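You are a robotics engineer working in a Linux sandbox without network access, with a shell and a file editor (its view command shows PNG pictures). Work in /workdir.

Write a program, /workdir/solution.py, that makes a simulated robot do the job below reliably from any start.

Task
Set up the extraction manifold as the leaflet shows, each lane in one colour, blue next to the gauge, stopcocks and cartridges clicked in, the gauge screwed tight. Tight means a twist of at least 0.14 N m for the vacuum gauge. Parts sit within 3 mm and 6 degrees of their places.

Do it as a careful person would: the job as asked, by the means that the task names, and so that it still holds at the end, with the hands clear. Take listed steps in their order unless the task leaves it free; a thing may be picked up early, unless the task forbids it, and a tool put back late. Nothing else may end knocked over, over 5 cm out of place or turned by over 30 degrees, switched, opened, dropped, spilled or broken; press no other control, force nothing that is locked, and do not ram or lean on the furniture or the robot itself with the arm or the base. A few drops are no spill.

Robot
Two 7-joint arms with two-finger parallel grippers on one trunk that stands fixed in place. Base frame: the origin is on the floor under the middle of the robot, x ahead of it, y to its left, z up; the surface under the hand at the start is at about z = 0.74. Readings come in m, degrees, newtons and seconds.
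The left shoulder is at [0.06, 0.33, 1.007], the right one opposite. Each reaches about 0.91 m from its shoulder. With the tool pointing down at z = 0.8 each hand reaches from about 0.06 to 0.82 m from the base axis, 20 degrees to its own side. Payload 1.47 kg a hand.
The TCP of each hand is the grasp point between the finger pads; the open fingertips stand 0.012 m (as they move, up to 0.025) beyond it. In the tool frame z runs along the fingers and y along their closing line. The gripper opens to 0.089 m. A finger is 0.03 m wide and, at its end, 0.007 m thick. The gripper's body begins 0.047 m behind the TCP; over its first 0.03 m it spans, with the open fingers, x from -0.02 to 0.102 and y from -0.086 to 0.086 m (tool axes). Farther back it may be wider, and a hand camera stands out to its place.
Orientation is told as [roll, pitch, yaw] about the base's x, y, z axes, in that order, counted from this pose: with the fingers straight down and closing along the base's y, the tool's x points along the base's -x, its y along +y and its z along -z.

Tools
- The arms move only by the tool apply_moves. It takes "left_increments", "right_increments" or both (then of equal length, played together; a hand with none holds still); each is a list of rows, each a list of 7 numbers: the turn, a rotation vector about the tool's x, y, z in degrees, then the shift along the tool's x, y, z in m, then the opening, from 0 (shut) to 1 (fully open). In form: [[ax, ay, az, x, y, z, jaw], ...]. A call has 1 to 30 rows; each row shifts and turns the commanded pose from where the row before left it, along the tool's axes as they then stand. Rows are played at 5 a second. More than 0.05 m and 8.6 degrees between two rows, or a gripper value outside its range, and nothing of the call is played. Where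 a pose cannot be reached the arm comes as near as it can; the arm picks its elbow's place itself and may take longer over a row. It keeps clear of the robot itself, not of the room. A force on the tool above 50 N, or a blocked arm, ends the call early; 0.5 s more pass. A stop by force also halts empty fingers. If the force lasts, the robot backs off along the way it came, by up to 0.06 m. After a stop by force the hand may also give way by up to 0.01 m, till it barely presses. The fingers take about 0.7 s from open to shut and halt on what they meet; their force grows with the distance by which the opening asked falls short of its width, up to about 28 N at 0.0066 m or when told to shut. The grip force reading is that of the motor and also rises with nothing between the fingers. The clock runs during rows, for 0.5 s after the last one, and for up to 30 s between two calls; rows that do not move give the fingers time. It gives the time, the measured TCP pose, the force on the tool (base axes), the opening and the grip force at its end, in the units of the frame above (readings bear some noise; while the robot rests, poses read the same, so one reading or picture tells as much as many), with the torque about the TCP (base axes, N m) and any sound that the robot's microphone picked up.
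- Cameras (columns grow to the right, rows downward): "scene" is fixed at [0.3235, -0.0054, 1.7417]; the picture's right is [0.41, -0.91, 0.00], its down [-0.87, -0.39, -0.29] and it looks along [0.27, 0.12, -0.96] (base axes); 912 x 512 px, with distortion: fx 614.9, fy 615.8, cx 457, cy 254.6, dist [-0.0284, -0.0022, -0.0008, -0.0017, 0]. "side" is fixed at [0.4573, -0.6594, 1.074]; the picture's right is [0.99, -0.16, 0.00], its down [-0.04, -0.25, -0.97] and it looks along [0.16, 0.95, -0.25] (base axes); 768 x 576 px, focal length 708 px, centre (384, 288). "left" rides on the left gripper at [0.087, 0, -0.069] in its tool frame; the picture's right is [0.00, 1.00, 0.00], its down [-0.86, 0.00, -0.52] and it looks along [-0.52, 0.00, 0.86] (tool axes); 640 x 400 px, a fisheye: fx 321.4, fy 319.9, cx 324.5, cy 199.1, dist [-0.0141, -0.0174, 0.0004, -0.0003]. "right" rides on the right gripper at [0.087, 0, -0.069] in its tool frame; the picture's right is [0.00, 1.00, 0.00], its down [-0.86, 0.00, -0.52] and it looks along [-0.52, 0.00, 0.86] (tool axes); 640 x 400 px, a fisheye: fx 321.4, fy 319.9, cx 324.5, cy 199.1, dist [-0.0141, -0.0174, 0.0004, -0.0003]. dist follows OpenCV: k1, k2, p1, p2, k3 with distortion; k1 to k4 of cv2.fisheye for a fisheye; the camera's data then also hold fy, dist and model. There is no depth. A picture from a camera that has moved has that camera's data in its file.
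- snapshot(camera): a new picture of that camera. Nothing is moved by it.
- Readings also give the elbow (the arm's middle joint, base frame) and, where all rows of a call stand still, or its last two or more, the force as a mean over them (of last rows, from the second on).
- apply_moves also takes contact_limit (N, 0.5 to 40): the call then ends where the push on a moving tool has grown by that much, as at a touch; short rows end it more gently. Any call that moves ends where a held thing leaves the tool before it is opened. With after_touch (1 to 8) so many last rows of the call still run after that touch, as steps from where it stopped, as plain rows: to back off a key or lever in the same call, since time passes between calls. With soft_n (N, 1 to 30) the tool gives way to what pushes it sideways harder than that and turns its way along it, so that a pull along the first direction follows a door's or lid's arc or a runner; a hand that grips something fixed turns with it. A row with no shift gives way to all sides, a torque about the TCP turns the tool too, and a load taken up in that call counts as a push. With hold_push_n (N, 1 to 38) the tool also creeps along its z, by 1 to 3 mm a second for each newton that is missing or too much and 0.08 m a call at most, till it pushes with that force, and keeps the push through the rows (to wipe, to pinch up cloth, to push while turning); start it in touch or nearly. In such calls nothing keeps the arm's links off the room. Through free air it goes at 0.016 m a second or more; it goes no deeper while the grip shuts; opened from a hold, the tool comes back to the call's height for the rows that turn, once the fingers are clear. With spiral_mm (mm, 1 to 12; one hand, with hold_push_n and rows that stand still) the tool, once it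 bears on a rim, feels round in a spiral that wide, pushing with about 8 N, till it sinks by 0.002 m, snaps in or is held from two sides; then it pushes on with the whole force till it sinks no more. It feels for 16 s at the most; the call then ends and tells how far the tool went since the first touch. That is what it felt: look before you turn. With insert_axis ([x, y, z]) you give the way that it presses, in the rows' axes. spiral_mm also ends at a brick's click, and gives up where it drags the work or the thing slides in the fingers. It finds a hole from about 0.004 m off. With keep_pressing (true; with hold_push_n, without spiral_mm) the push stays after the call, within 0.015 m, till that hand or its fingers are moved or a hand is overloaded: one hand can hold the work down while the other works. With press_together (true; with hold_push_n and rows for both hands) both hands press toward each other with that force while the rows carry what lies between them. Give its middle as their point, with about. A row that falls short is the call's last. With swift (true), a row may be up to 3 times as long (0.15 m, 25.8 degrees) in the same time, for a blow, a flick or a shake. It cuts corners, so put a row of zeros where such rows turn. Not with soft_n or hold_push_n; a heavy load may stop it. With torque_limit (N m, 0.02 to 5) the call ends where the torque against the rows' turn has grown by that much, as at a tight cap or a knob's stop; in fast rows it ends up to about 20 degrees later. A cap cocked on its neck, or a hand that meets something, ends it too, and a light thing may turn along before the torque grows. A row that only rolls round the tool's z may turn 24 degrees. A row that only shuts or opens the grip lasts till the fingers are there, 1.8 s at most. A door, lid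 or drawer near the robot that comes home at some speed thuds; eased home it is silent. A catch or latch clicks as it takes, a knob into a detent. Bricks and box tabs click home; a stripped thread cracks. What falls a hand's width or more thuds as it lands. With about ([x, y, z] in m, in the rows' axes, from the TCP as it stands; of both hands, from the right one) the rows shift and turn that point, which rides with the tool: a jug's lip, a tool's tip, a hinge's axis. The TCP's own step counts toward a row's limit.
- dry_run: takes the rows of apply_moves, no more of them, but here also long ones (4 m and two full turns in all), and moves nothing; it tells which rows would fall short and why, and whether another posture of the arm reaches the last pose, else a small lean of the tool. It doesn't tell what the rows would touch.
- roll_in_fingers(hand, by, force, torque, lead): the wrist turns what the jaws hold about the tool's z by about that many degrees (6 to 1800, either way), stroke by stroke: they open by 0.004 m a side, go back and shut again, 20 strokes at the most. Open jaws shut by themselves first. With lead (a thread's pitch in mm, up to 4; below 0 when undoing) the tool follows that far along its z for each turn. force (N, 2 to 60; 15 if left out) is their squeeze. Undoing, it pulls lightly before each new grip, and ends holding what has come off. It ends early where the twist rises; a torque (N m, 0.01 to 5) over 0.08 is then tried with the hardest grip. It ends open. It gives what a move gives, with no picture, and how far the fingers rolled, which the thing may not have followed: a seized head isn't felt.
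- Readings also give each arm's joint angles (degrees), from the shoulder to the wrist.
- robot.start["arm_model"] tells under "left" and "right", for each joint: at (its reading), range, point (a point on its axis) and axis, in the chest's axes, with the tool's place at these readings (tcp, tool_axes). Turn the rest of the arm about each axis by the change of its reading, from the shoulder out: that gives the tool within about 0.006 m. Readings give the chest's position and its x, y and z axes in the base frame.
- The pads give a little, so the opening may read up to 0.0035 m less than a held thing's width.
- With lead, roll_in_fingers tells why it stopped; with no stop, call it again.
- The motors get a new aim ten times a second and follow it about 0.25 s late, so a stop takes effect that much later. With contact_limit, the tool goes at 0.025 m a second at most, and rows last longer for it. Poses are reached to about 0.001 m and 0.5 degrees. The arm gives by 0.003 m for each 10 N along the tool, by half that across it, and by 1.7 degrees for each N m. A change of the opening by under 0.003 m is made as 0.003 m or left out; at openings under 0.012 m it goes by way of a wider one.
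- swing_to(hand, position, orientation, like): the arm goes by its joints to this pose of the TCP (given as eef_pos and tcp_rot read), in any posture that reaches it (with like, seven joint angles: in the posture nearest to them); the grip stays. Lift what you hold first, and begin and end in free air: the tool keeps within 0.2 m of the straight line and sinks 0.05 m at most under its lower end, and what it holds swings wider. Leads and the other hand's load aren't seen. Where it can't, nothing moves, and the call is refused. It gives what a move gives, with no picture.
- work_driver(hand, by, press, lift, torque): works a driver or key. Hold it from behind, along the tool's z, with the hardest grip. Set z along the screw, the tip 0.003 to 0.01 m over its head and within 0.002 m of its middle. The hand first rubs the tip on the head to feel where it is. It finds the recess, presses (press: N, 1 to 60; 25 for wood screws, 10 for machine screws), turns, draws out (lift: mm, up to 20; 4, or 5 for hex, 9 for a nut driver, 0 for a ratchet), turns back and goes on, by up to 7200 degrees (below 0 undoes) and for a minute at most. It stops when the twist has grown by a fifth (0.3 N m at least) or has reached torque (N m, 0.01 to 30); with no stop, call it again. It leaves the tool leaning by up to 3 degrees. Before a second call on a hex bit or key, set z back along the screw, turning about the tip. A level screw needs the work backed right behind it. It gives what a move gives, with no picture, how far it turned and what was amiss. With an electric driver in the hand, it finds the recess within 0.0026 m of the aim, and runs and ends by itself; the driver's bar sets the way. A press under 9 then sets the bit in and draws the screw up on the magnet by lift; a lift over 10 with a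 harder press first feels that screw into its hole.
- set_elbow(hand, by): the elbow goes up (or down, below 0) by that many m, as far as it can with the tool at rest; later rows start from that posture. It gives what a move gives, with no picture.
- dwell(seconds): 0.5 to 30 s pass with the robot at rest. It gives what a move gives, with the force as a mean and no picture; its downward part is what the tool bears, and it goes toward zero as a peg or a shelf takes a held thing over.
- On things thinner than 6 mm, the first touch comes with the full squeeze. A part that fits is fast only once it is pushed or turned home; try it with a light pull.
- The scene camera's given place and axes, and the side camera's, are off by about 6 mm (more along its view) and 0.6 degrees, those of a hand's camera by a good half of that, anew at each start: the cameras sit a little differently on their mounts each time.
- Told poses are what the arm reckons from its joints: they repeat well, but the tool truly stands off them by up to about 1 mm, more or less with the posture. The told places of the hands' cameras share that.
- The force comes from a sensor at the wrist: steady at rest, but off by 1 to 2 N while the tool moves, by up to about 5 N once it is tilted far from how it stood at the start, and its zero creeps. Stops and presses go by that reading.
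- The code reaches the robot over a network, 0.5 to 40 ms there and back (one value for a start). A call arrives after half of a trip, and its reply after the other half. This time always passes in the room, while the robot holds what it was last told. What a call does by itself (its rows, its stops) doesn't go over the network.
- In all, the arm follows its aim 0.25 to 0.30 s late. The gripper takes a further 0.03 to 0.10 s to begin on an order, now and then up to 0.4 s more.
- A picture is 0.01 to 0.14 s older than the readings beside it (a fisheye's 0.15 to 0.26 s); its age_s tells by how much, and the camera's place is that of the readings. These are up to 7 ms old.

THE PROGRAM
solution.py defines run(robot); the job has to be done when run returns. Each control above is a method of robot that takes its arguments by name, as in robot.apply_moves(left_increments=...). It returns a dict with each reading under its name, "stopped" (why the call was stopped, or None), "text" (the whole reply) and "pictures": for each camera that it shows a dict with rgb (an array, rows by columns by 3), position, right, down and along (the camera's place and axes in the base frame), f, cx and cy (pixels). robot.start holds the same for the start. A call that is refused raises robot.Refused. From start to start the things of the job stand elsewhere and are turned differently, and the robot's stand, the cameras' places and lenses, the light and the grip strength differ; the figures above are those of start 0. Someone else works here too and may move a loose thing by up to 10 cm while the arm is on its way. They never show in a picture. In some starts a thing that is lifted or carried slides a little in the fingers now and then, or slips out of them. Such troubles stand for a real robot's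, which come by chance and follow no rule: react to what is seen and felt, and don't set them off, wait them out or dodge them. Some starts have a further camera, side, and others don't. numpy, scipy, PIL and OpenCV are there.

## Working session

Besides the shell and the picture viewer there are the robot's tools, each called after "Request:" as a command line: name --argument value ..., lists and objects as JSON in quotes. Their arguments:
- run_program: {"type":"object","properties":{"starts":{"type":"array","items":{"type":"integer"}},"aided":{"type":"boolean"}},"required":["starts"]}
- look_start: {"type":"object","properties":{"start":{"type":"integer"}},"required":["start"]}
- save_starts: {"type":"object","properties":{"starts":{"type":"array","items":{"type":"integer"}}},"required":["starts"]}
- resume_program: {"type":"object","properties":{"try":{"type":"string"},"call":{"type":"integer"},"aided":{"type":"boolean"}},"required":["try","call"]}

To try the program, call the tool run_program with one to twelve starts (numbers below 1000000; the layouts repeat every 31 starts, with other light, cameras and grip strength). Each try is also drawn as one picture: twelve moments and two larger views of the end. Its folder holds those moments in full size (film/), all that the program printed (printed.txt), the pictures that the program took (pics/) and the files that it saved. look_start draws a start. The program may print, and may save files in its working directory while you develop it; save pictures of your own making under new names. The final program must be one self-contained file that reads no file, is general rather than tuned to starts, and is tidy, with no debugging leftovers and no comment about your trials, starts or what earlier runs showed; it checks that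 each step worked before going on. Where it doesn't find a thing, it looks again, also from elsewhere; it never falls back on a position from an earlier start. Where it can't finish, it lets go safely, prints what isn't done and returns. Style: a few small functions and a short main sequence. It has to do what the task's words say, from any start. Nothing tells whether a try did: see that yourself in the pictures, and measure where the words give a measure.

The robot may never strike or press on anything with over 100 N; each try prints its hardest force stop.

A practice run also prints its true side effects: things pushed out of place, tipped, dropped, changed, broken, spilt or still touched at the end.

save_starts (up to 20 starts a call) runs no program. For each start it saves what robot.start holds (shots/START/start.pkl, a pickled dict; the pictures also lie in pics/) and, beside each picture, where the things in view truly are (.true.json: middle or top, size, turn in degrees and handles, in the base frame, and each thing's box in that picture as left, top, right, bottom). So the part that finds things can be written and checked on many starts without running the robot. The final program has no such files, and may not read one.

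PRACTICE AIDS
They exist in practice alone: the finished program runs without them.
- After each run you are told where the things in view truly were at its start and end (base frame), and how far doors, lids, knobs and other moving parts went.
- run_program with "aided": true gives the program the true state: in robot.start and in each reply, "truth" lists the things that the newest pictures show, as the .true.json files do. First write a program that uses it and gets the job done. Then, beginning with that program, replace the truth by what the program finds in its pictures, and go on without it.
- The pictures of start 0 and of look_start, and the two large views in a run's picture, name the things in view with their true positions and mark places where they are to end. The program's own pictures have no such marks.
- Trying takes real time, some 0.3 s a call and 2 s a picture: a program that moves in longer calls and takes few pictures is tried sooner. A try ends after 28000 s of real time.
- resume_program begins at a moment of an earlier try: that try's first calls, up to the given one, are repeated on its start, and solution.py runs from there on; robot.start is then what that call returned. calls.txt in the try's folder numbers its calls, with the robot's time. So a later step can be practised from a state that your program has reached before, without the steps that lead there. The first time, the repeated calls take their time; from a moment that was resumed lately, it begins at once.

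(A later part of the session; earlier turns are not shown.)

```bash
cd /workdir; cat src/a_models.py src/b_vision.py
```

```text
"""Sets up the extraction manifold: rack, tubes, lid, gauge, stopcocks and cartridges.

Poses are 4 x 4 matrices in the base frame. Each thing is described as a few convex solids. It is found by drawing
those solids as a camera would see them and matching the drawing with the picture. The same solids make up a relief
of the bench, against which grasps and ways are checked.
"""
import copy
import functools
import itertools
from collections import Counter, namedtuple
from dataclasses import dataclass, replace

import cv2
import numpy as np
from numpy.linalg import inv, norm
from scipy.optimize import least_squares
from scipy.spatial.transform import Rotation

MM = 0.001
TABLE, TRAY_TOP = 0.74, 0.762
CORNER = np.array([0.15, -0.6])  # the near right corner of the part of the bench that is looked at
LANES = {'blue': 73, 'green': 35, 'yellow': -35, 'red': -73}  # mm along the tank, toward the gauge
HUES = {'blue': (225, 0.53), 'green': (126, 0.35), 'yellow': (41, 0.63), 'red': (0, 0.57)}  # hue, saturation
HANDLES = -90  # where the stopcocks' handles are to point, in the tank's frame
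TONES = {'light': 1, 'pale': 0.3, 'none': 0, 'dark': -1}
SHADES = {'body': -0.06, 'flank': 0.02, 'lit': 0.15}  # of a stopcock and its white handle

# In mm. Of all kinds: the height of the top, the width in the grip, the height of the seat over the bench, and how
# far above its seat the thing meets the rim. Of the small parts also: the middle of the colour, where the part is
# held when it lies, and its height in the tray.
Kind = namedtuple('Kind', 'top width seat entry band waist stowed', defaults=(0, 0, 0))
KINDS = {
    'rack': Kind(76, 18, 10, 85),
    'tube': Kind(68, 16, 14, 36, 59, 56, 6),
    'lid': Kind(56, 22, 80, 15),
    'gauge': Kind(36, 42, 102, 7, 20, 24, 22),
    'stopcock': Kind(24, 13, 118.5, 7, 10, 17.5, 22),
    'cartridge': Kind(64, 15, 142.5, 8, 41, 32, 12),
}
PLATES, PARTS = ('rack', 'lid'), ('tube', 'stopcock', 'cartridge')


class Trouble(Exception):
    """Something did not go as planned."""


# ---------------------------------------------------------------- geometry

def pose(position=(0, 0, 0), axes=np.eye(3)):
    T = np.zeros((*np.broadcast_shapes(np.shape(position)[:-1], np.shape(axes)[:-2]), 4, 4))
    T[..., :3, :3], T[..., :3, 3], T[..., 3, 3] = axes, position, 1
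    return T


def shift(x=0, y=0, z=0):
    """A shift in mm."""
    return pose(np.stack(np.broadcast_arrays(x, y, z), -1) * MM)


def rotation(axis, degrees):
    i, j = {'x': (1, 2), 'y': (2, 0), 'z': (0, 1)}[axis]
    R = np.tile(np.eye(3), (*np.shape(degrees), 1, 1))
    R[..., i, i] = R[..., j, j] = np.cos(np.radians(degrees))
    R[..., j, i] = np.sin(np.radians(degrees))
    R[..., i, j] = -R[..., j, i]
    return R


def turn(axis, degrees):
    return pose(axes=rotation(axis, degrees))


def flat(x, y, z, yaw):
    return pose([x, y, z], rotation('z', yaw))


def carry(T, points):
    return np.asarray(points) @ T[:3, :3].T + T[:3, 3]


def bearing(v):
    return np.degrees(np.arctan2(v[..., 1], v[..., 0]))


def wrap(degrees):
    return (degrees + 180) % 360 - 180


def apart(p, q):
    """The distance between two points, seen from above."""
    return norm(np.asarray(p)[..., :2] - np.asarray(q)[..., :2], axis=-1)


# ---------------------------------------------------------------- shapes (mm)

def rod(paint, z0, z1, radius, x=0, y=0):
    a = np.linspace(0, 2 * np.pi, 24, endpoint=False)
    return paint, MM * np.array([[x + radius * np.cos(t), y + radius * np.sin(t), z] for z in (z0, z1) for t in a])


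def box(paint, xs, ys, zs):
    return paint, MM * np.array(list(itertools.product(xs, ys, zs)))


def moved(T, solids):
    return [(paint, carry(T, points)) for paint, points in solids]


def ring(colour):
    return [rod(colour, 38.6, 38.8, 13.4, LANES[colour]), rod('none', 38.8, 39, 9.6, LANES[colour])]


def port(colour):
    return [rod(colour, 30.5, 38, 7.5, LANES[colour])]


HANDLE = [box('light', (6.4, 10), (-3, 3), (6, 12)), box('light', (10, 13.2), (-1.6, 1.6), (2.5, 15.5))]
BRASS = [box('yellow', (99, 147), (-8, 8), (48, 68)), box('yellow', (121.3, 127.7), (9, 33), (54, 59)),
         rod('yellow', 68, 101, 7, 137), rod('yellow', 101, 111, 3.5, 137)]
FEET = [rod('dark', 1, 1.5, 6.5, x, y) for x in (-87, 87) for y in (-30.5, 30.5)]
WALLS = [box(None, (-99, 99), (s * 35, s * 42), (0, 95)) for s in (-1, 1)]
WALLS += [box(None, (s * 92, s * 99), (-42, 42), (0, 95)) for s in (-1, 1)]


@functools.cache
def shape(kind, colour=None):
    """The solids of a thing, with z up as it is fitted and x toward the gauge. Those without paint aren't drawn."""
    if kind == 'stopcock':
        return [rod(colour, -7, 0, 2), rod(colour, 0, 16, 6.5), rod(colour, 16, 24, 5.2)]
    if kind == 'cartridge':
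        return [rod('light', -6, 0, 2), rod('light', 0, 22.5, 7.5), rod(colour, 22.5, 59.5, 7.5),
                rod('light', 59.5, 62.5, 7.5), rod('light', 62.5, 64, 9.5), rod('none', 64, 64.1, 6.3)]
    if kind == 'tube':
        return [rod('pale', 2, 52, 8), rod(colour, 52, 66, 8), rod('light', 66, 68, 8), rod('pale', 68, 68.1, 6.7)]
    if kind == 'gauge':
        return [rod('yellow', 0, 12, 8), rod('dark', 12, 35.8, 21), rod('light', 35.8, 36, 19.5)]
    if kind == 'rack':
        return [box(None, (-91.5, 91.5), (-33.5, 33.5), (0, 4)), box('light', (-91.5, 91.5), (-23, 23), (36.5, 38.5)),
                *sum(map(ring, LANES), []), rod(None, 40, 76, 9)]
    if kind == 'lid':
        return [box(None, (-102, 102), (-44, 44), (0, 30)), box('light', (-102, 102), (-44, 44), (29, 30)),
                *sum(map(port, LANES), []), rod('dark', 36, 56, 11)]
    if kind == 'tank':
        return BRASS + FEET + WALLS
    return [box('slate', (-116.5, 116.5), (-56.5, 56.5), (0, 22)), rod(None, 22, 31, 4, -85), rod(None, 22, 31, 4, 85)]


@dataclass(eq=False)
class Thing:
    kind: str
    colour: str = None
    pose: np.ndarray = None
    score: float = 0  # how well it matched the picture
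    twist: float = None  # where a stopcock's handle points, about its own z

    def __str__(self):
        return f'the {self.colour} {self.kind}' if self.colour else f'the {self.kind}'

    @property
    def solids(self):
        solids = shape(self.kind, self.colour)
        if self.kind == 'tube' and self.lying:  # it stands out from the tray by brightness, from the bench by hue
            return [rod('light' if self.pose[2, 3] > TRAY_TOP else 'white', 2, 52, 7), *solids[1:]]
        return solids + ([] if self.twist is None else moved(turn('z', self.twist), HANDLE))

    @property
    def lying(self):
        return abs(self.pose[2, 2]) < 0.8

    @property
    def upright(self):
        return self.pose[2, 2] > 0.8

    @property
    def middle(self):
        return self.at(KINDS[self.kind].band if self.kind in (*PARTS, 'gauge') else 30)

    def at(self, height):
        return carry(self.pose, [0, 0, height * MM])


# ---------------------------------------------------------------- seeing

Match = namedtuple('Match', 'score pose weight')  # how well a drawing fits (up to 1), where, and how much it explains


class View:
    """One picture and the pose of its camera (x to the right, y down, z along the view)."""

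    def __init__(self, picture, camera):
        self.picture, self.camera, self.eye, self.layers, self.patches = picture, camera, camera[:3, 3], {}, {}
        rgb = picture['rgb'].astype(np.float32)
        bench = cv2.remap(rgb, self.grid((0.3, -0.45), (50, 90), TABLE, 0.01), None, cv2.INTER_NEAREST)
        lit = bench[bench.min(-1) > 45]
        tint = np.median(lit, 0) if len(lit) else 140
        self.rgb = cv2.GaussianBlur(rgb * 140 / tint, (0, 0), 0.6)  # the bench comes out a neutral grey

    def pixels(self, points):
        pic, k = self.picture, self.picture['dist']
        x, y, z = np.moveaxis((points - self.eye) @ self.camera[:3, :3], -1, 0)
        if pic['model'] == 'fisheye':
            r = np.hypot(x, y) + 1e-9
            t = np.arctan2(r, z)
            gain = t * np.polyval([*k[3::-1], 1], np.minimum(t, 1.3) ** 2) / r
            u, v = x * gain, y * gain
        else:
            x, y = x / z, y / z
            rr = x * x + y * y
            gain = np.polyval([k[4], k[1], k[0], 1], rr)
            u = x * gain + 2 * k[2] * x * y + k[3] * (rr + 2 * x * x)
            v = y * gain + 2 * k[3] * x * y + k[2] * (rr + 2 * y * y)
        return np.stack([pic['f'] * u + pic['cx'], pic['fy'] * v + pic['cy']], -1)

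    def shows(self, points):
        where = self.pixels(points)
        return np.all((where > 5) & (where < np.subtract(self.rgb.shape[1::-1], 5)))

    def onto(self, points, z):
        """Where the rays through these points meet the level z."""
        ray = np.asarray(points) - self.eye
        return self.eye + ray * (z - self.eye[2]) / np.minimum(ray[..., 2:], -0.01)

    def layer(self, name):
        """How much each pixel looks like a paint, from 0 to 1; 'tone' and 'shade' are its brightness."""
        if name not in self.layers:
            top = self.rgb.max(-1)
            if name == 'tone':
                layer = np.log(self.rgb.mean(-1) + 8) / 0.3
            elif name == 'shade':
                layer = np.log(self.rgb.min(-1) + 8) / 10
            elif name == 'slate':
                blue = cv2.GaussianBlur(self.rgb @ np.float32([-0.7, -0.3, 1]) / (top + 20), (0, 0), 1)
                layer = np.clip((blue - 0.025) / 0.035, 0, 1) * (top > 30)
            elif name == 'dark':
                layer = (top < 80) & (top > 0)
            elif name == 'paper':
                layer = cv2.GaussianBlur(self.rgb @ np.float32([1, -1, 0]) / (top + 20), (0, 0), 2) > 0.07
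            elif name == 'white':  # against the green of the bench it comes out reddish
                red = cv2.GaussianBlur(self.rgb @ np.float32([1, -1, 0]) / (top + 20), (0, 0), 0.7)
                layer = np.clip(np.minimum(red - 0.02, 0.22 - red) / 0.04, 0, 1)
                layer = cv2.morphologyEx(layer, cv2.MORPH_CLOSE, np.ones((9, 9)))
            else:
                hue, strength = HUES[name]
                off = np.abs(wrap(cv2.cvtColor(self.rgb, cv2.COLOR_RGB2HSV)[..., 0] - hue))
                saturation = (top - self.rgb.min(-1)) / (top + 20) / strength
                leeway = 40 if name == 'green' else 22
                layer = np.clip((saturation - 0.3) / 0.35, 0, 1) * np.clip((leeway - off) / 8, 0, 1)
            self.layers[name] = layer.astype(np.float32)
        return self.layers[name]

    def erase(self, name, solids):
        """Takes solids that are accounted for out of a layer."""
        for _, points in solids:
            outline = cv2.convexHull(np.int32(self.pixels(points)))
            cv2.fillConvexPoly(self.layer(name), outline, 0)
            cv2.polylines(self.layer(name), [outline], True, 0, 3)
        self.patches.pop(name, None)

    def grid(self, corner, size, z, step):
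        """The pixels of a grid on the level z, whose columns run along x and rows along y."""
        x, y = np.meshgrid(corner[0] + step * np.arange(size[0]), corner[1] + step * np.arange(size[1]))
        return self.pixels(np.stack([x, y, np.full_like(x, z)], -1)).astype(np.float32)

    def from_above(self, names, *grid):
        where = self.grid(*grid)
        return [cv2.remap(self.layer(name), where, None, cv2.INTER_LINEAR) for name in names]

    def bench(self):
        return self.grid(CORNER, (560, 840), TRAY_TOP, 1.5 * MM)

    def spots(self, colour, z, least=20, most=1700):
        """The middles of the patches of a colour (of so many mm²), taken to lie on the level z."""
        if colour not in self.patches:
            mask = cv2.remap(self.layer(colour), self.bench, None, cv2.INTER_LINEAR) > 0.3
            _, _, stats, middles = cv2.connectedComponentsWithStats(mask.astype(np.uint8))
            self.patches[colour] = sorted(zip(1.5 ** 2 * stats[1:, 4], map(tuple, CORNER + 1.5 * MM * middles[1:])))
        return [self.onto([*m, TRAY_TOP], z) for area, m in self.patches[colour][::-1] if least < area < most]


def edges(image):
    return np.tanh((cv2.GaussianBlur(image, (0, 0), 1) - cv2.GaussianBlur(image, (0, 0), 4)) / 0.15)


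def summit(values):
    """Where a parabola through three values has its top, counted from the middle one."""
    a, b, c = values
    return np.clip(0.5 * (a - c) / min(a - 2 * b + c, -1e-9), -1, 1)


def match(view, solids, T, reach, step, floor=0.0):
    """Slides a drawing of the solids, cut off at the floor, over the picture to where it fits best."""
    placed = [(paint, np.maximum(points, [-9, -9, floor])) for paint, points in moved(T, solids) if paint]
    placed.sort(key=lambda solid: -norm(solid[1].mean(0) - view.eye))
    z = np.mean([points[:, 2].mean() for _, points in placed])
    outlines = [(paint, view.onto(points, z)[:, :2]) for paint, points in placed]
    extent = np.vstack([outline for _, outline in outlines])
    corner = extent.min(0) - 8 * step
    size = np.minimum(np.ptp(extent, axis=0) / step + 17, 600).astype(int)
    names = sorted({'tone' if paint in TONES else 'shade' if paint in SHADES else paint for paint, _ in placed})
    pad = int(reach / step) + 1
    fit, full = 0, 1e-9
    for name, patch in zip(names, view.from_above(names, corner - pad * step, size + 2 * pad, z, step)):
        drawing = np.zeros(size[::-1], np.float32)
        for paint, outline in outlines:
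            value = {'tone': TONES, 'shade': SHADES}.get(name, {name: 1}).get(paint, 0)
            cv2.fillConvexPoly(drawing, cv2.convexHull(np.int32((outline - corner) / step * 16)), value, cv2.LINE_8, 4)
        drawing, weight = edges(drawing), 0.4 if name == 'tone' else 1
        fit = fit + weight * cv2.matchTemplate(edges(patch), drawing, cv2.TM_CCORR)
        full += weight * np.sum(drawing ** 2)
    row, col = np.add(np.unravel_index(fit[1:-1, 1:-1].argmax(), (2 * pad - 1,) * 2), 1)
    slide = np.array([col + summit(fit[row, col - 1:col + 2]), row + summit(fit[row - 1:row + 2, col])]) - pad
    weight = fit[row, col] / np.sqrt(full) * step / (view.eye[2] - z)
    return Match(fit[row, col] / full, pose([*slide * step, 0]) @ T, weight)


def best(matches):
    return max(matches, key=lambda m: m.score, default=Match(0, None, 0))


def swivel(view, solids, T, degrees, step, floor=0.0):
    """Improves a pose by turning it about the vertical, in steps that are halved from the given one."""
    found = match(view, solids, T, 5 * step, step, floor)
    for angle in degrees / np.array([1, 2, 4, 8]):
        middle = pose(carry(found.pose, np.vstack([points for _, points in solids]).mean(0)))
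        tries = middle @ turn('z', [-angle, angle]) @ inv(middle) @ found.pose
        found = best([found] + [match(view, solids, T, 3 * step, step, floor) for T in tries])
    return found


def sightings(view, marks, T, reach):
    """For each mark that is clearly seen: its middle on the thing, and its ray in the camera's frame."""
    seen = []
    for mark in marks:
        rough = match(view, mark, T, reach, 0.7 * MM)
        found = match(view, mark, rough.pose, 1.5 * MM, 0.4 * MM)
        middle = np.mean([points.mean(0) for _, points in mark], 0)
        clear = max(rough.score, found.score) > (0.3 if mark[0][0] == 'dark' else 0.4)
        if clear and view.shows(carry(found.pose, middle)):
            ray = carry(inv(view.camera) @ found.pose, middle)
            seen.append((view, middle, ray / norm(ray)))
    return seen


def adjust(seen, T, height_doubt=0.5 * MM, mount_doubt=1e-4):
    """Fits a level thing's pose, and a correction of the camera's mount, to sightings of its marks.

    Returns both, and how many sightings agree with them."""
    def unpack(x):
        return (shift(*x[:3]) @ T @ turn('z', x[3]),
                pose(x[4:7] * MM, Rotation.from_rotvec(x[7:], degrees=True).as_matrix()))

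    def misses(x):
        thing, mount = unpack(x)
        points = [carry(inv(view.camera @ mount) @ thing, middle) for view, middle, _ in seen]
        return np.reshape([p / norm(p) - ray for p, (_, _, ray) in zip(points, seen)], (-1, 3)) / 0.002

    doubts = np.array([30, 30, height_doubt / MM, 10, *np.multiply([3, 3, 5, 0.4, 0.4, 0.4], mount_doubt)])
    x = least_squares(lambda x: np.r_[misses(x * doubts).ravel(), x], np.zeros(10), loss='soft_l1').x * doubts
    return *unpack(x), int(np.sum(norm(misses(x), axis=-1) < 6))
```

```bash
cd /workdir; cat src/f_bench.py; cat dev/s3.py
```

```text
# ---------------------------------------------------------------- what is known of the bench

def seat(kind, colour=None):
    """Where a thing belongs, in the tank's frame."""
    return shift(137 if kind == 'gauge' else LANES.get(colour, 0), 0, KINDS[kind].seat)


def seated(kind, colour=None):
    return moved(seat(kind, colour), shape(kind, colour))


def lanes_of(kind):
    return [(ring if kind == 'rack' else port)(colour) for colour in LANES]


def likeliest(things, kind, colour):
    return max((t for t in things if (t.kind, t.colour) == (kind, colour)), key=lambda t: t.score, default=None)


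class Bench:
    def __init__(self, robot):
        self.robot, self.left, self.right = robot, Arm(robot, 'left'), Arm(robot, 'right')
        self.tank = self.tray = self.scene = None
        self.loose, self.fitted = [], []  # the poses of fitted things are in the tank's frame
        self.backdrop = np.full(Relief.SIZE[::-1], TABLE - 0.004, np.float32)
        self.scene_error, self.tray_drawn = np.zeros(3), np.zeros(3)
        self.fumbled = None  # the name of the thing that the last grip did not get

    def has(self, kind, colour=None):
        return any((thing.kind, thing.colour) == (kind, colour) for thing in self.fitted)

    def known(self, kind, colour=None):
        return likeliest(self.loose, kind, colour)

    def manifold(self):
        return [self.tank] + [replace(t, pose=self.tank.pose @ t.pose) for t in self.fitted] if self.tank else []

    def supports(self):
        return [self.tray] + [t for t in self.manifold() if t.kind == 'lid']

    def relief(self, without=()):
        things = [t for t in (self.tray, *self.loose) if t and t not in without]
        return Relief(self.backdrop, things + ([] if self.tank in without else self.manifold()))

    def stack(self, colour):
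        """The solids that show in one lane of the manifold, in the tank's frame."""
        base, kinds = ('lid', PARTS[1:]) if self.has('lid') else ('rack', PARTS[:1])
        solids = moved(seat(base), (port if base == 'lid' else ring)(colour))
        return solids + [solid for kind in kinds if self.has(kind, colour) for solid in seated(kind, colour)]

    def marks(self, kind):
        """The marks by which the seat for a kind of thing is measured."""
        if not self.has('rack'):
            return [[foot] for foot in FEET] + [BRASS]
        if kind in PARTS:
            return [self.stack(colour) for colour in LANES if not self.has(kind, colour)]
        return [self.stack(colour) for colour in LANES] + [BRASS] * 2

    def hands(self, first):
        """The arms whose cameras have been measured, the given one first."""
        measured = [arm for arm in (self.left, self.right) if arm.mount is not CAMERA]
        return sorted(measured, key=lambda arm: arm is not first)

    def park(self, arm):
        goal = aimed([0.33, 0.66 * arm.side, 1.0], 0)
        if apart(arm.tool[:3, 3], goal[:3, 3]) > 0.02:
            travel(arm, goal, self.relief())

    def use(self, arm):
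        self.park(self.right if arm is self.left else self.left)
        return arm

    def survey(self):
        """Parks the arms and finds everything anew, roughly, in the scene picture."""
        self.park(self.left)
        self.park(self.right)
        picture = self.robot.snapshot(camera='scene')['pictures']['scene']
        axes = np.array([picture['right'], picture['down'], picture['along']]).T
        view = self.scene = View(picture, pose(picture['position'] - self.scene_error, axes))
        tank, tray = self.spot(view, 'tank'), find_tray(view, 2 * MM)
        if min(tank.score, tray.score) < 0.25:
            raise Trouble('the tank or the tray is not to be seen')
        self.tank, self.tray, self.loose = Thing('tank', None, tank.pose), Thing('tray', None, tray.pose), []
        for kind in ('rack', 'lid', 'gauge'):
            if not self.has(kind) and kind not in [arm.load.kind for arm in (self.left, self.right) if arm.load]:
                found = self.spot(view, kind)
                self.loose += [Thing(kind, None, found.pose, found.score)] * int(found.score > 0.4)
        self.backdrop = find_backdrop(view, [self.tray, *self.loose, *self.manifold()])
        self.observe(view, self.tray.middle, 0.36, 1.2 * MM)
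        log('survey', *[f'{t}@{t.middle.round(3)}' for t in self.loose], f'tank {tank.score:.2f} tray {tray.score:.2f}', check=self.tank)  #dev

    def spot(self, view, kind, step=1.5 * MM):
        """Finds one of the large things in the scene picture."""
        if kind == 'gauge':
            return best(find_gauge(view, self.tray.at(42), reach, self.supports(), 1.2 * MM) for reach in (0.13, 0.8))
        if kind != 'tank':
            return find_by_lanes(view, shape(kind), step)
        if not self.has('rack'):
            return find_by_brass(view, BRASS + FEET, step)
        plate = seated('lid' if self.has('lid') else 'rack')[1]
        solids = [plate, *sum(map(self.stack, LANES), []), *(seated('gauge') if self.has('gauge') else BRASS)]
        return best([find_by_lanes(view, solids, step), swivel(view, solids, self.tank.pose, 3, step)]
                    + [find_by_brass(view, solids, step) for _ in range(not self.has('lid'))])

    def observe(self, view, centre, radius, step=0.7 * MM):
        """Updates the tray and the small parts near a place from a picture. Returns the parts seen."""
        tray = swivel(view, self.tray.solids, self.tray.pose, 2, 1.5 * MM)
        if tray.score > 0.35:
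            self.tray.pose = tray.pose
        for thing in self.manifold() + [t for t in self.loose if t.kind not in PARTS]:
            for colour in LANES:
                view.erase(colour, [solid for solid in moved(thing.pose, thing.solids) if solid[0] == colour])
        largest = 6000 if level_under(centre, self.supports()) > 0.8 else 1700  # a part on the lid looks larger
        backdrop, centre = Relief(self.backdrop, []), view.onto(centre, TRAY_TOP + 0.01)

        def spots(colour):
            return [spot for spot in view.spots(colour, centre[2], most=largest)
                    if apart(spot, centre) < radius and backdrop.above(spot) > -0.03]

        wanted = {colour: [kind for kind in PARTS if not self.has(kind, colour)] for colour in LANES}
        seen = find_parts(view, wanted, spots, self.supports(), step)
        for part in seen:
            part.score *= 1 if step < MM else 0.5
        self.loose = [old for old in self.loose if not any(same_patch(view, old, new) for new in seen)] + seen
        return seen

    def observe_gauge(self, view, centre, radius):
        """Updates the gauge from a close picture, if that shows it near a place, and better than it is known."""
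        seen, old = find_gauge(view, centre, radius, self.supports(), 0.5 * MM), self.known('gauge')
        if seen.score > (old.score if old else 0.4):
            self.loose = [t for t in self.loose if t is not old] + [seen]
        return [t for t in self.loose if t is seen]

    def look_at(self, arm, point, ahead=0, height=90, headings=np.arange(0, 360, 15), costs=0, then=None):
        """Takes a picture with the point so many mm ahead of the tool toward the camera, and below it."""
        relief = self.relief()
        heading, tilt = grid(headings, [-20, -10, 0, 10, 20, 30, 40])
        tools = relief.lifted(aimed(point, heading, tilt) @ shift(-ahead, 0, -height), arm.points)
        cost = posture(arm.side, tools)[1] + detour(arm, tools, then) + np.abs(tilt) / 7 + np.resize(costs, len(tools))
        cost += 20 * norm(tools[:, :3, 3] - point, axis=-1) + 4 * relief.hides(point + [0, 0, 0.01], tools)
        travel(arm, tools[np.argmin(cost)], relief)
        return arm.look()

    def calibrate(self, arm, T):
        """Measures how the hand's camera sits, from three sides of the rack. Returns the rack's pose."""
        centre = carry(T, [0, 0, 0.04])
        outward = bearing(centre - shoulder(arm.side)) + np.array([-15, 0, 15])
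        views = [self.look_at(arm, centre, 0, 115, outward + angle) for angle in (-100, 0, 100)]
        mount = np.eye(4)
        for reach in (0.025, 0.005):
            corrected = [View(view.picture, view.camera @ mount) for view in views]
            seen = [sighting for view in corrected for sighting in sightings(view, lanes_of('rack'), T, reach)]
            T, change, agreeing = adjust(seen, T, 0.2 * MM, 1)
            mount = mount @ change
            log('calibrate', arm.name, agreeing, len(seen), mount[:3, 3] / MM, Rotation.from_matrix(mount[:3, :3]).as_rotvec(degrees=True), check=('rack', T))  #dev
        if agreeing < max(8, len(seen) - 1):
            raise Trouble(f'the {arm.name} camera does not see the rack clearly')
        arm.mount = arm.mount @ mount
        return T

    def measure(self, arm, kind=None, then=None):
        """Measures where the manifold stands, by the marks for a kind of thing. Returns the picture."""
        marks = self.marks(kind)
        for _ in range(3):
            T = self.tank.pose
            middle = np.mean([points.mean(0) for mark in marks for _, points in mark], 0)
            point = carry(T, [middle[0] / 2, 0, 0.12 if self.has('lid') else 0.06])
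            angles = np.array([-120, -105, -90, -75, -60, 60, 75, 90, 105, 120])
            view = self.look_at(arm, point, 50, 70, bearing(T[:3, 0]) + angles, np.abs(np.abs(angles) - 90) / 10, then)
            seen = sightings(view, marks, T, 0.02)
            T, _, agreeing = adjust(seen, T)
            log('measure', kind, agreeing, len(seen), len(marks), (inv(self.tank.pose) @ T)[:3, 3] / MM, check=('tank', T))  #dev
            if agreeing > min(len(marks) / 2, 2):
                self.tank.pose = flat(*T[:2, 3], TABLE, bearing(T[:3, 0]))
                return view
            self.survey()
        raise Trouble('the manifold is not to be seen clearly')

    def inspect(self, arm, thing, facing=(-90, 90), strictness=0.87):
        """Looks at a thing's seat from a side, and notes whether it is there. Returns the picture, if so."""
        place = replace(thing, pose=seat(thing.kind, thing.colour))
        self.fitted = [t for t in self.fitted if (t.kind, t.colour) != (thing.kind, thing.colour)]
        bare = self.stack(thing.colour) if thing.colour else []
        self.fitted.append(place)
        angle, side = grid(np.arange(-30, 31, 15), facing)
        top = carry(self.tank.pose, place.at(KINDS[thing.kind].top - 12))
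        view = self.look_at(arm, top, 0, 65, bearing(self.tank.pose[:3, 0]) + side + angle, np.abs(angle) / 15)
        paint = shaded if thing.kind == 'stopcock' else list
        there, empty = (match(view, paint(solids), self.tank.pose, 0.012, 0.6 * MM) if solids else Match(0, None, 0)
                        for solids in (bare + seated(thing.kind, thing.colour), bare))
        log('inspect', thing, there.score, there.weight, empty.score, empty.weight, (there.pose - self.tank.pose)[:3, 3] / MM, check=replace(place, pose=there.pose @ place.pose))  #dev
        if there.score > (0.25 if bare else 0.3) and there.weight > strictness * empty.weight:
            self.tank.pose = there.pose
            return view
        self.fitted.pop()

    def sweep(self, arm):
        """Looks over the tray from both its ends, and at each part seen only roughly."""
        for end in (-1, 1):
            point = carry(self.tray.pose, [0.05 * end, 0, 0.04])
            self.observe(self.look_at(arm, point, -10, 150), point, 0.17)
        for part in [t for t in self.loose if t.kind in PARTS and t.score < 0.45]:
            if part in self.loose and self.known(part.kind, part.colour).score < 0.45:
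                self.loose.remove(part)
                self.observe(self.look_at(arm, part.middle), part.middle, 0.06)

    def search(self, arm, kind, colour):
        """Looks closely for a small thing: wherever its colour shows, and all over the bench, likely places first."""
        observe = self.observe if colour else self.observe_gauge
        paint, least, sure = (colour, 8, 0.6) if colour else ('dark', 150, 0.48)
        leads = [t.middle for t in self.loose if t.colour == colour] + self.scene.spots(paint, TRAY_TOP, least)
        self.loose = [t for t in self.loose if (t.kind, t.colour) != (kind, colour)]
        x, y = grid(np.arange(0.37, 0.9, 0.14), np.arange(-0.5, 0.6, 0.14))
        places = np.array([*leads, *np.stack([x, y, 0 * x + TRAY_TOP], -1)])
        far = apart(places[:, None], [self.tray.middle, *self.left.slips, *self.right.slips]).min(1)
        for point in places[np.argsort(far + 0.2 * (np.arange(len(places)) >= len(leads)))]:
            point[2] = max(point[2], level_under(point, self.supports()))
            hands = [hand for hand in self.hands(arm) if apart(point, shoulder(hand.side)) < 0.8]
            if hands and point[0] > 0.22 and self.scene.shows(point) and Relief(self.backdrop, []).above(point) > 0:
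                observe(self.look_at(self.use(hands[0]), point, -10, 130), point, 0.14)
                log('search', point, *[f'{t} {t.score:.2f}' for t in self.loose if t.colour == colour], check=self.known(kind, colour))  #dev
                if self.known(kind, colour) and self.known(kind, colour).score > sure:
                    return

    def find(self, arm, kind, colour):
        """Where a loose thing is. If that isn't known, it is looked for."""
        if not self.known(kind, colour):
            self.survey()
            if kind not in PLATES:
                self.search(arm, kind, colour)
        if not self.known(kind, colour):
            raise Trouble(f'{Thing(kind, colour)} is not to be found')
        return self.known(kind, colour)

    def confirm(self, view, thing):
        """The thing as a close picture shows it, or None if it isn't there."""
        self.loose.remove(thing)
        if thing.kind not in PLATES:
            observe, radius = (self.observe, 0.07) if thing.colour else (self.observe_gauge, 0.04)
            return likeliest(observe(view, thing.middle, radius), thing.kind, thing.colour)
        T, _, agreeing = adjust(sightings(view, lanes_of(thing.kind), thing.pose, 0.025), thing.pose)
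        if agreeing > 2:
            self.loose.append(replace(thing, pose=flat(*T[:2, 3], TABLE, bearing(T[:3, 0])), score=1))
            return self.loose[-1]


def same_patch(view, old, new):
    """Whether two sightings of one colour lie at the same spot of a picture."""
    return old.colour == new.colour and apart(view.onto(old.middle, new.middle[2]), new.middle) < 0.014
from replay import *
out=pickle.load(open('/tmp/s1.pkl','rb')); res=[]
for run,n,colour,aside,pw,rows in out:
    if aside or rows[-1][0]>0.0185 or rows[-1][2] is None: continue
    t=Tape(run); k=[i+1+t.base for i,x in enumerate(t.tape) if x[0]=='snapshot' and i+1+t.base>n][0]
    v=shot(run,k); VIEWS.clear(); c,rel=rows[-1][1],rows[-1][2]
    sign=-np.sign(c[0]); truez=c[2]-3.35*np.cos(np.radians(rel))
    base=pose(np.array([-sign*17.5,0,18.9])*MM,np.array([[0,0,1],[0,-sign,0],[sign,0,0]]).T)
    zs=np.arange(-9,9.1); body=shape('stopcock',colour)
    W=[]
    for z in zs:
        T=v.tool@shift(z=z)@base
        W.append([match(v,body,T,0.1*MM,0.4*MM).weight,match(v,[('dark',p) for _,p in body],T,0.1*MM,0.4*MM).weight,match(v,shaded(body),T,0.1*MM,0.4*MM).weight,
          match(v,body+[('dark',p*[1.01,1.01,1]) for _,p in body[:0]],T,0.1*MM,0.4*MM).score])
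    W=np.array(W); r=[18.9+zs[np.argmax(w)]-truez for w in (W[:,0],W[:,1],W[:,2],W[:,0]+W[:,1],W[:,0]+W[:,2],W[:,0]+W[:,1]+W[:,2])]
    print(run,round(truez,1),np.round(r,1),W.max(0).round(3)); res.append(r)
print(np.mean(res,0),np.std(res,0))
```

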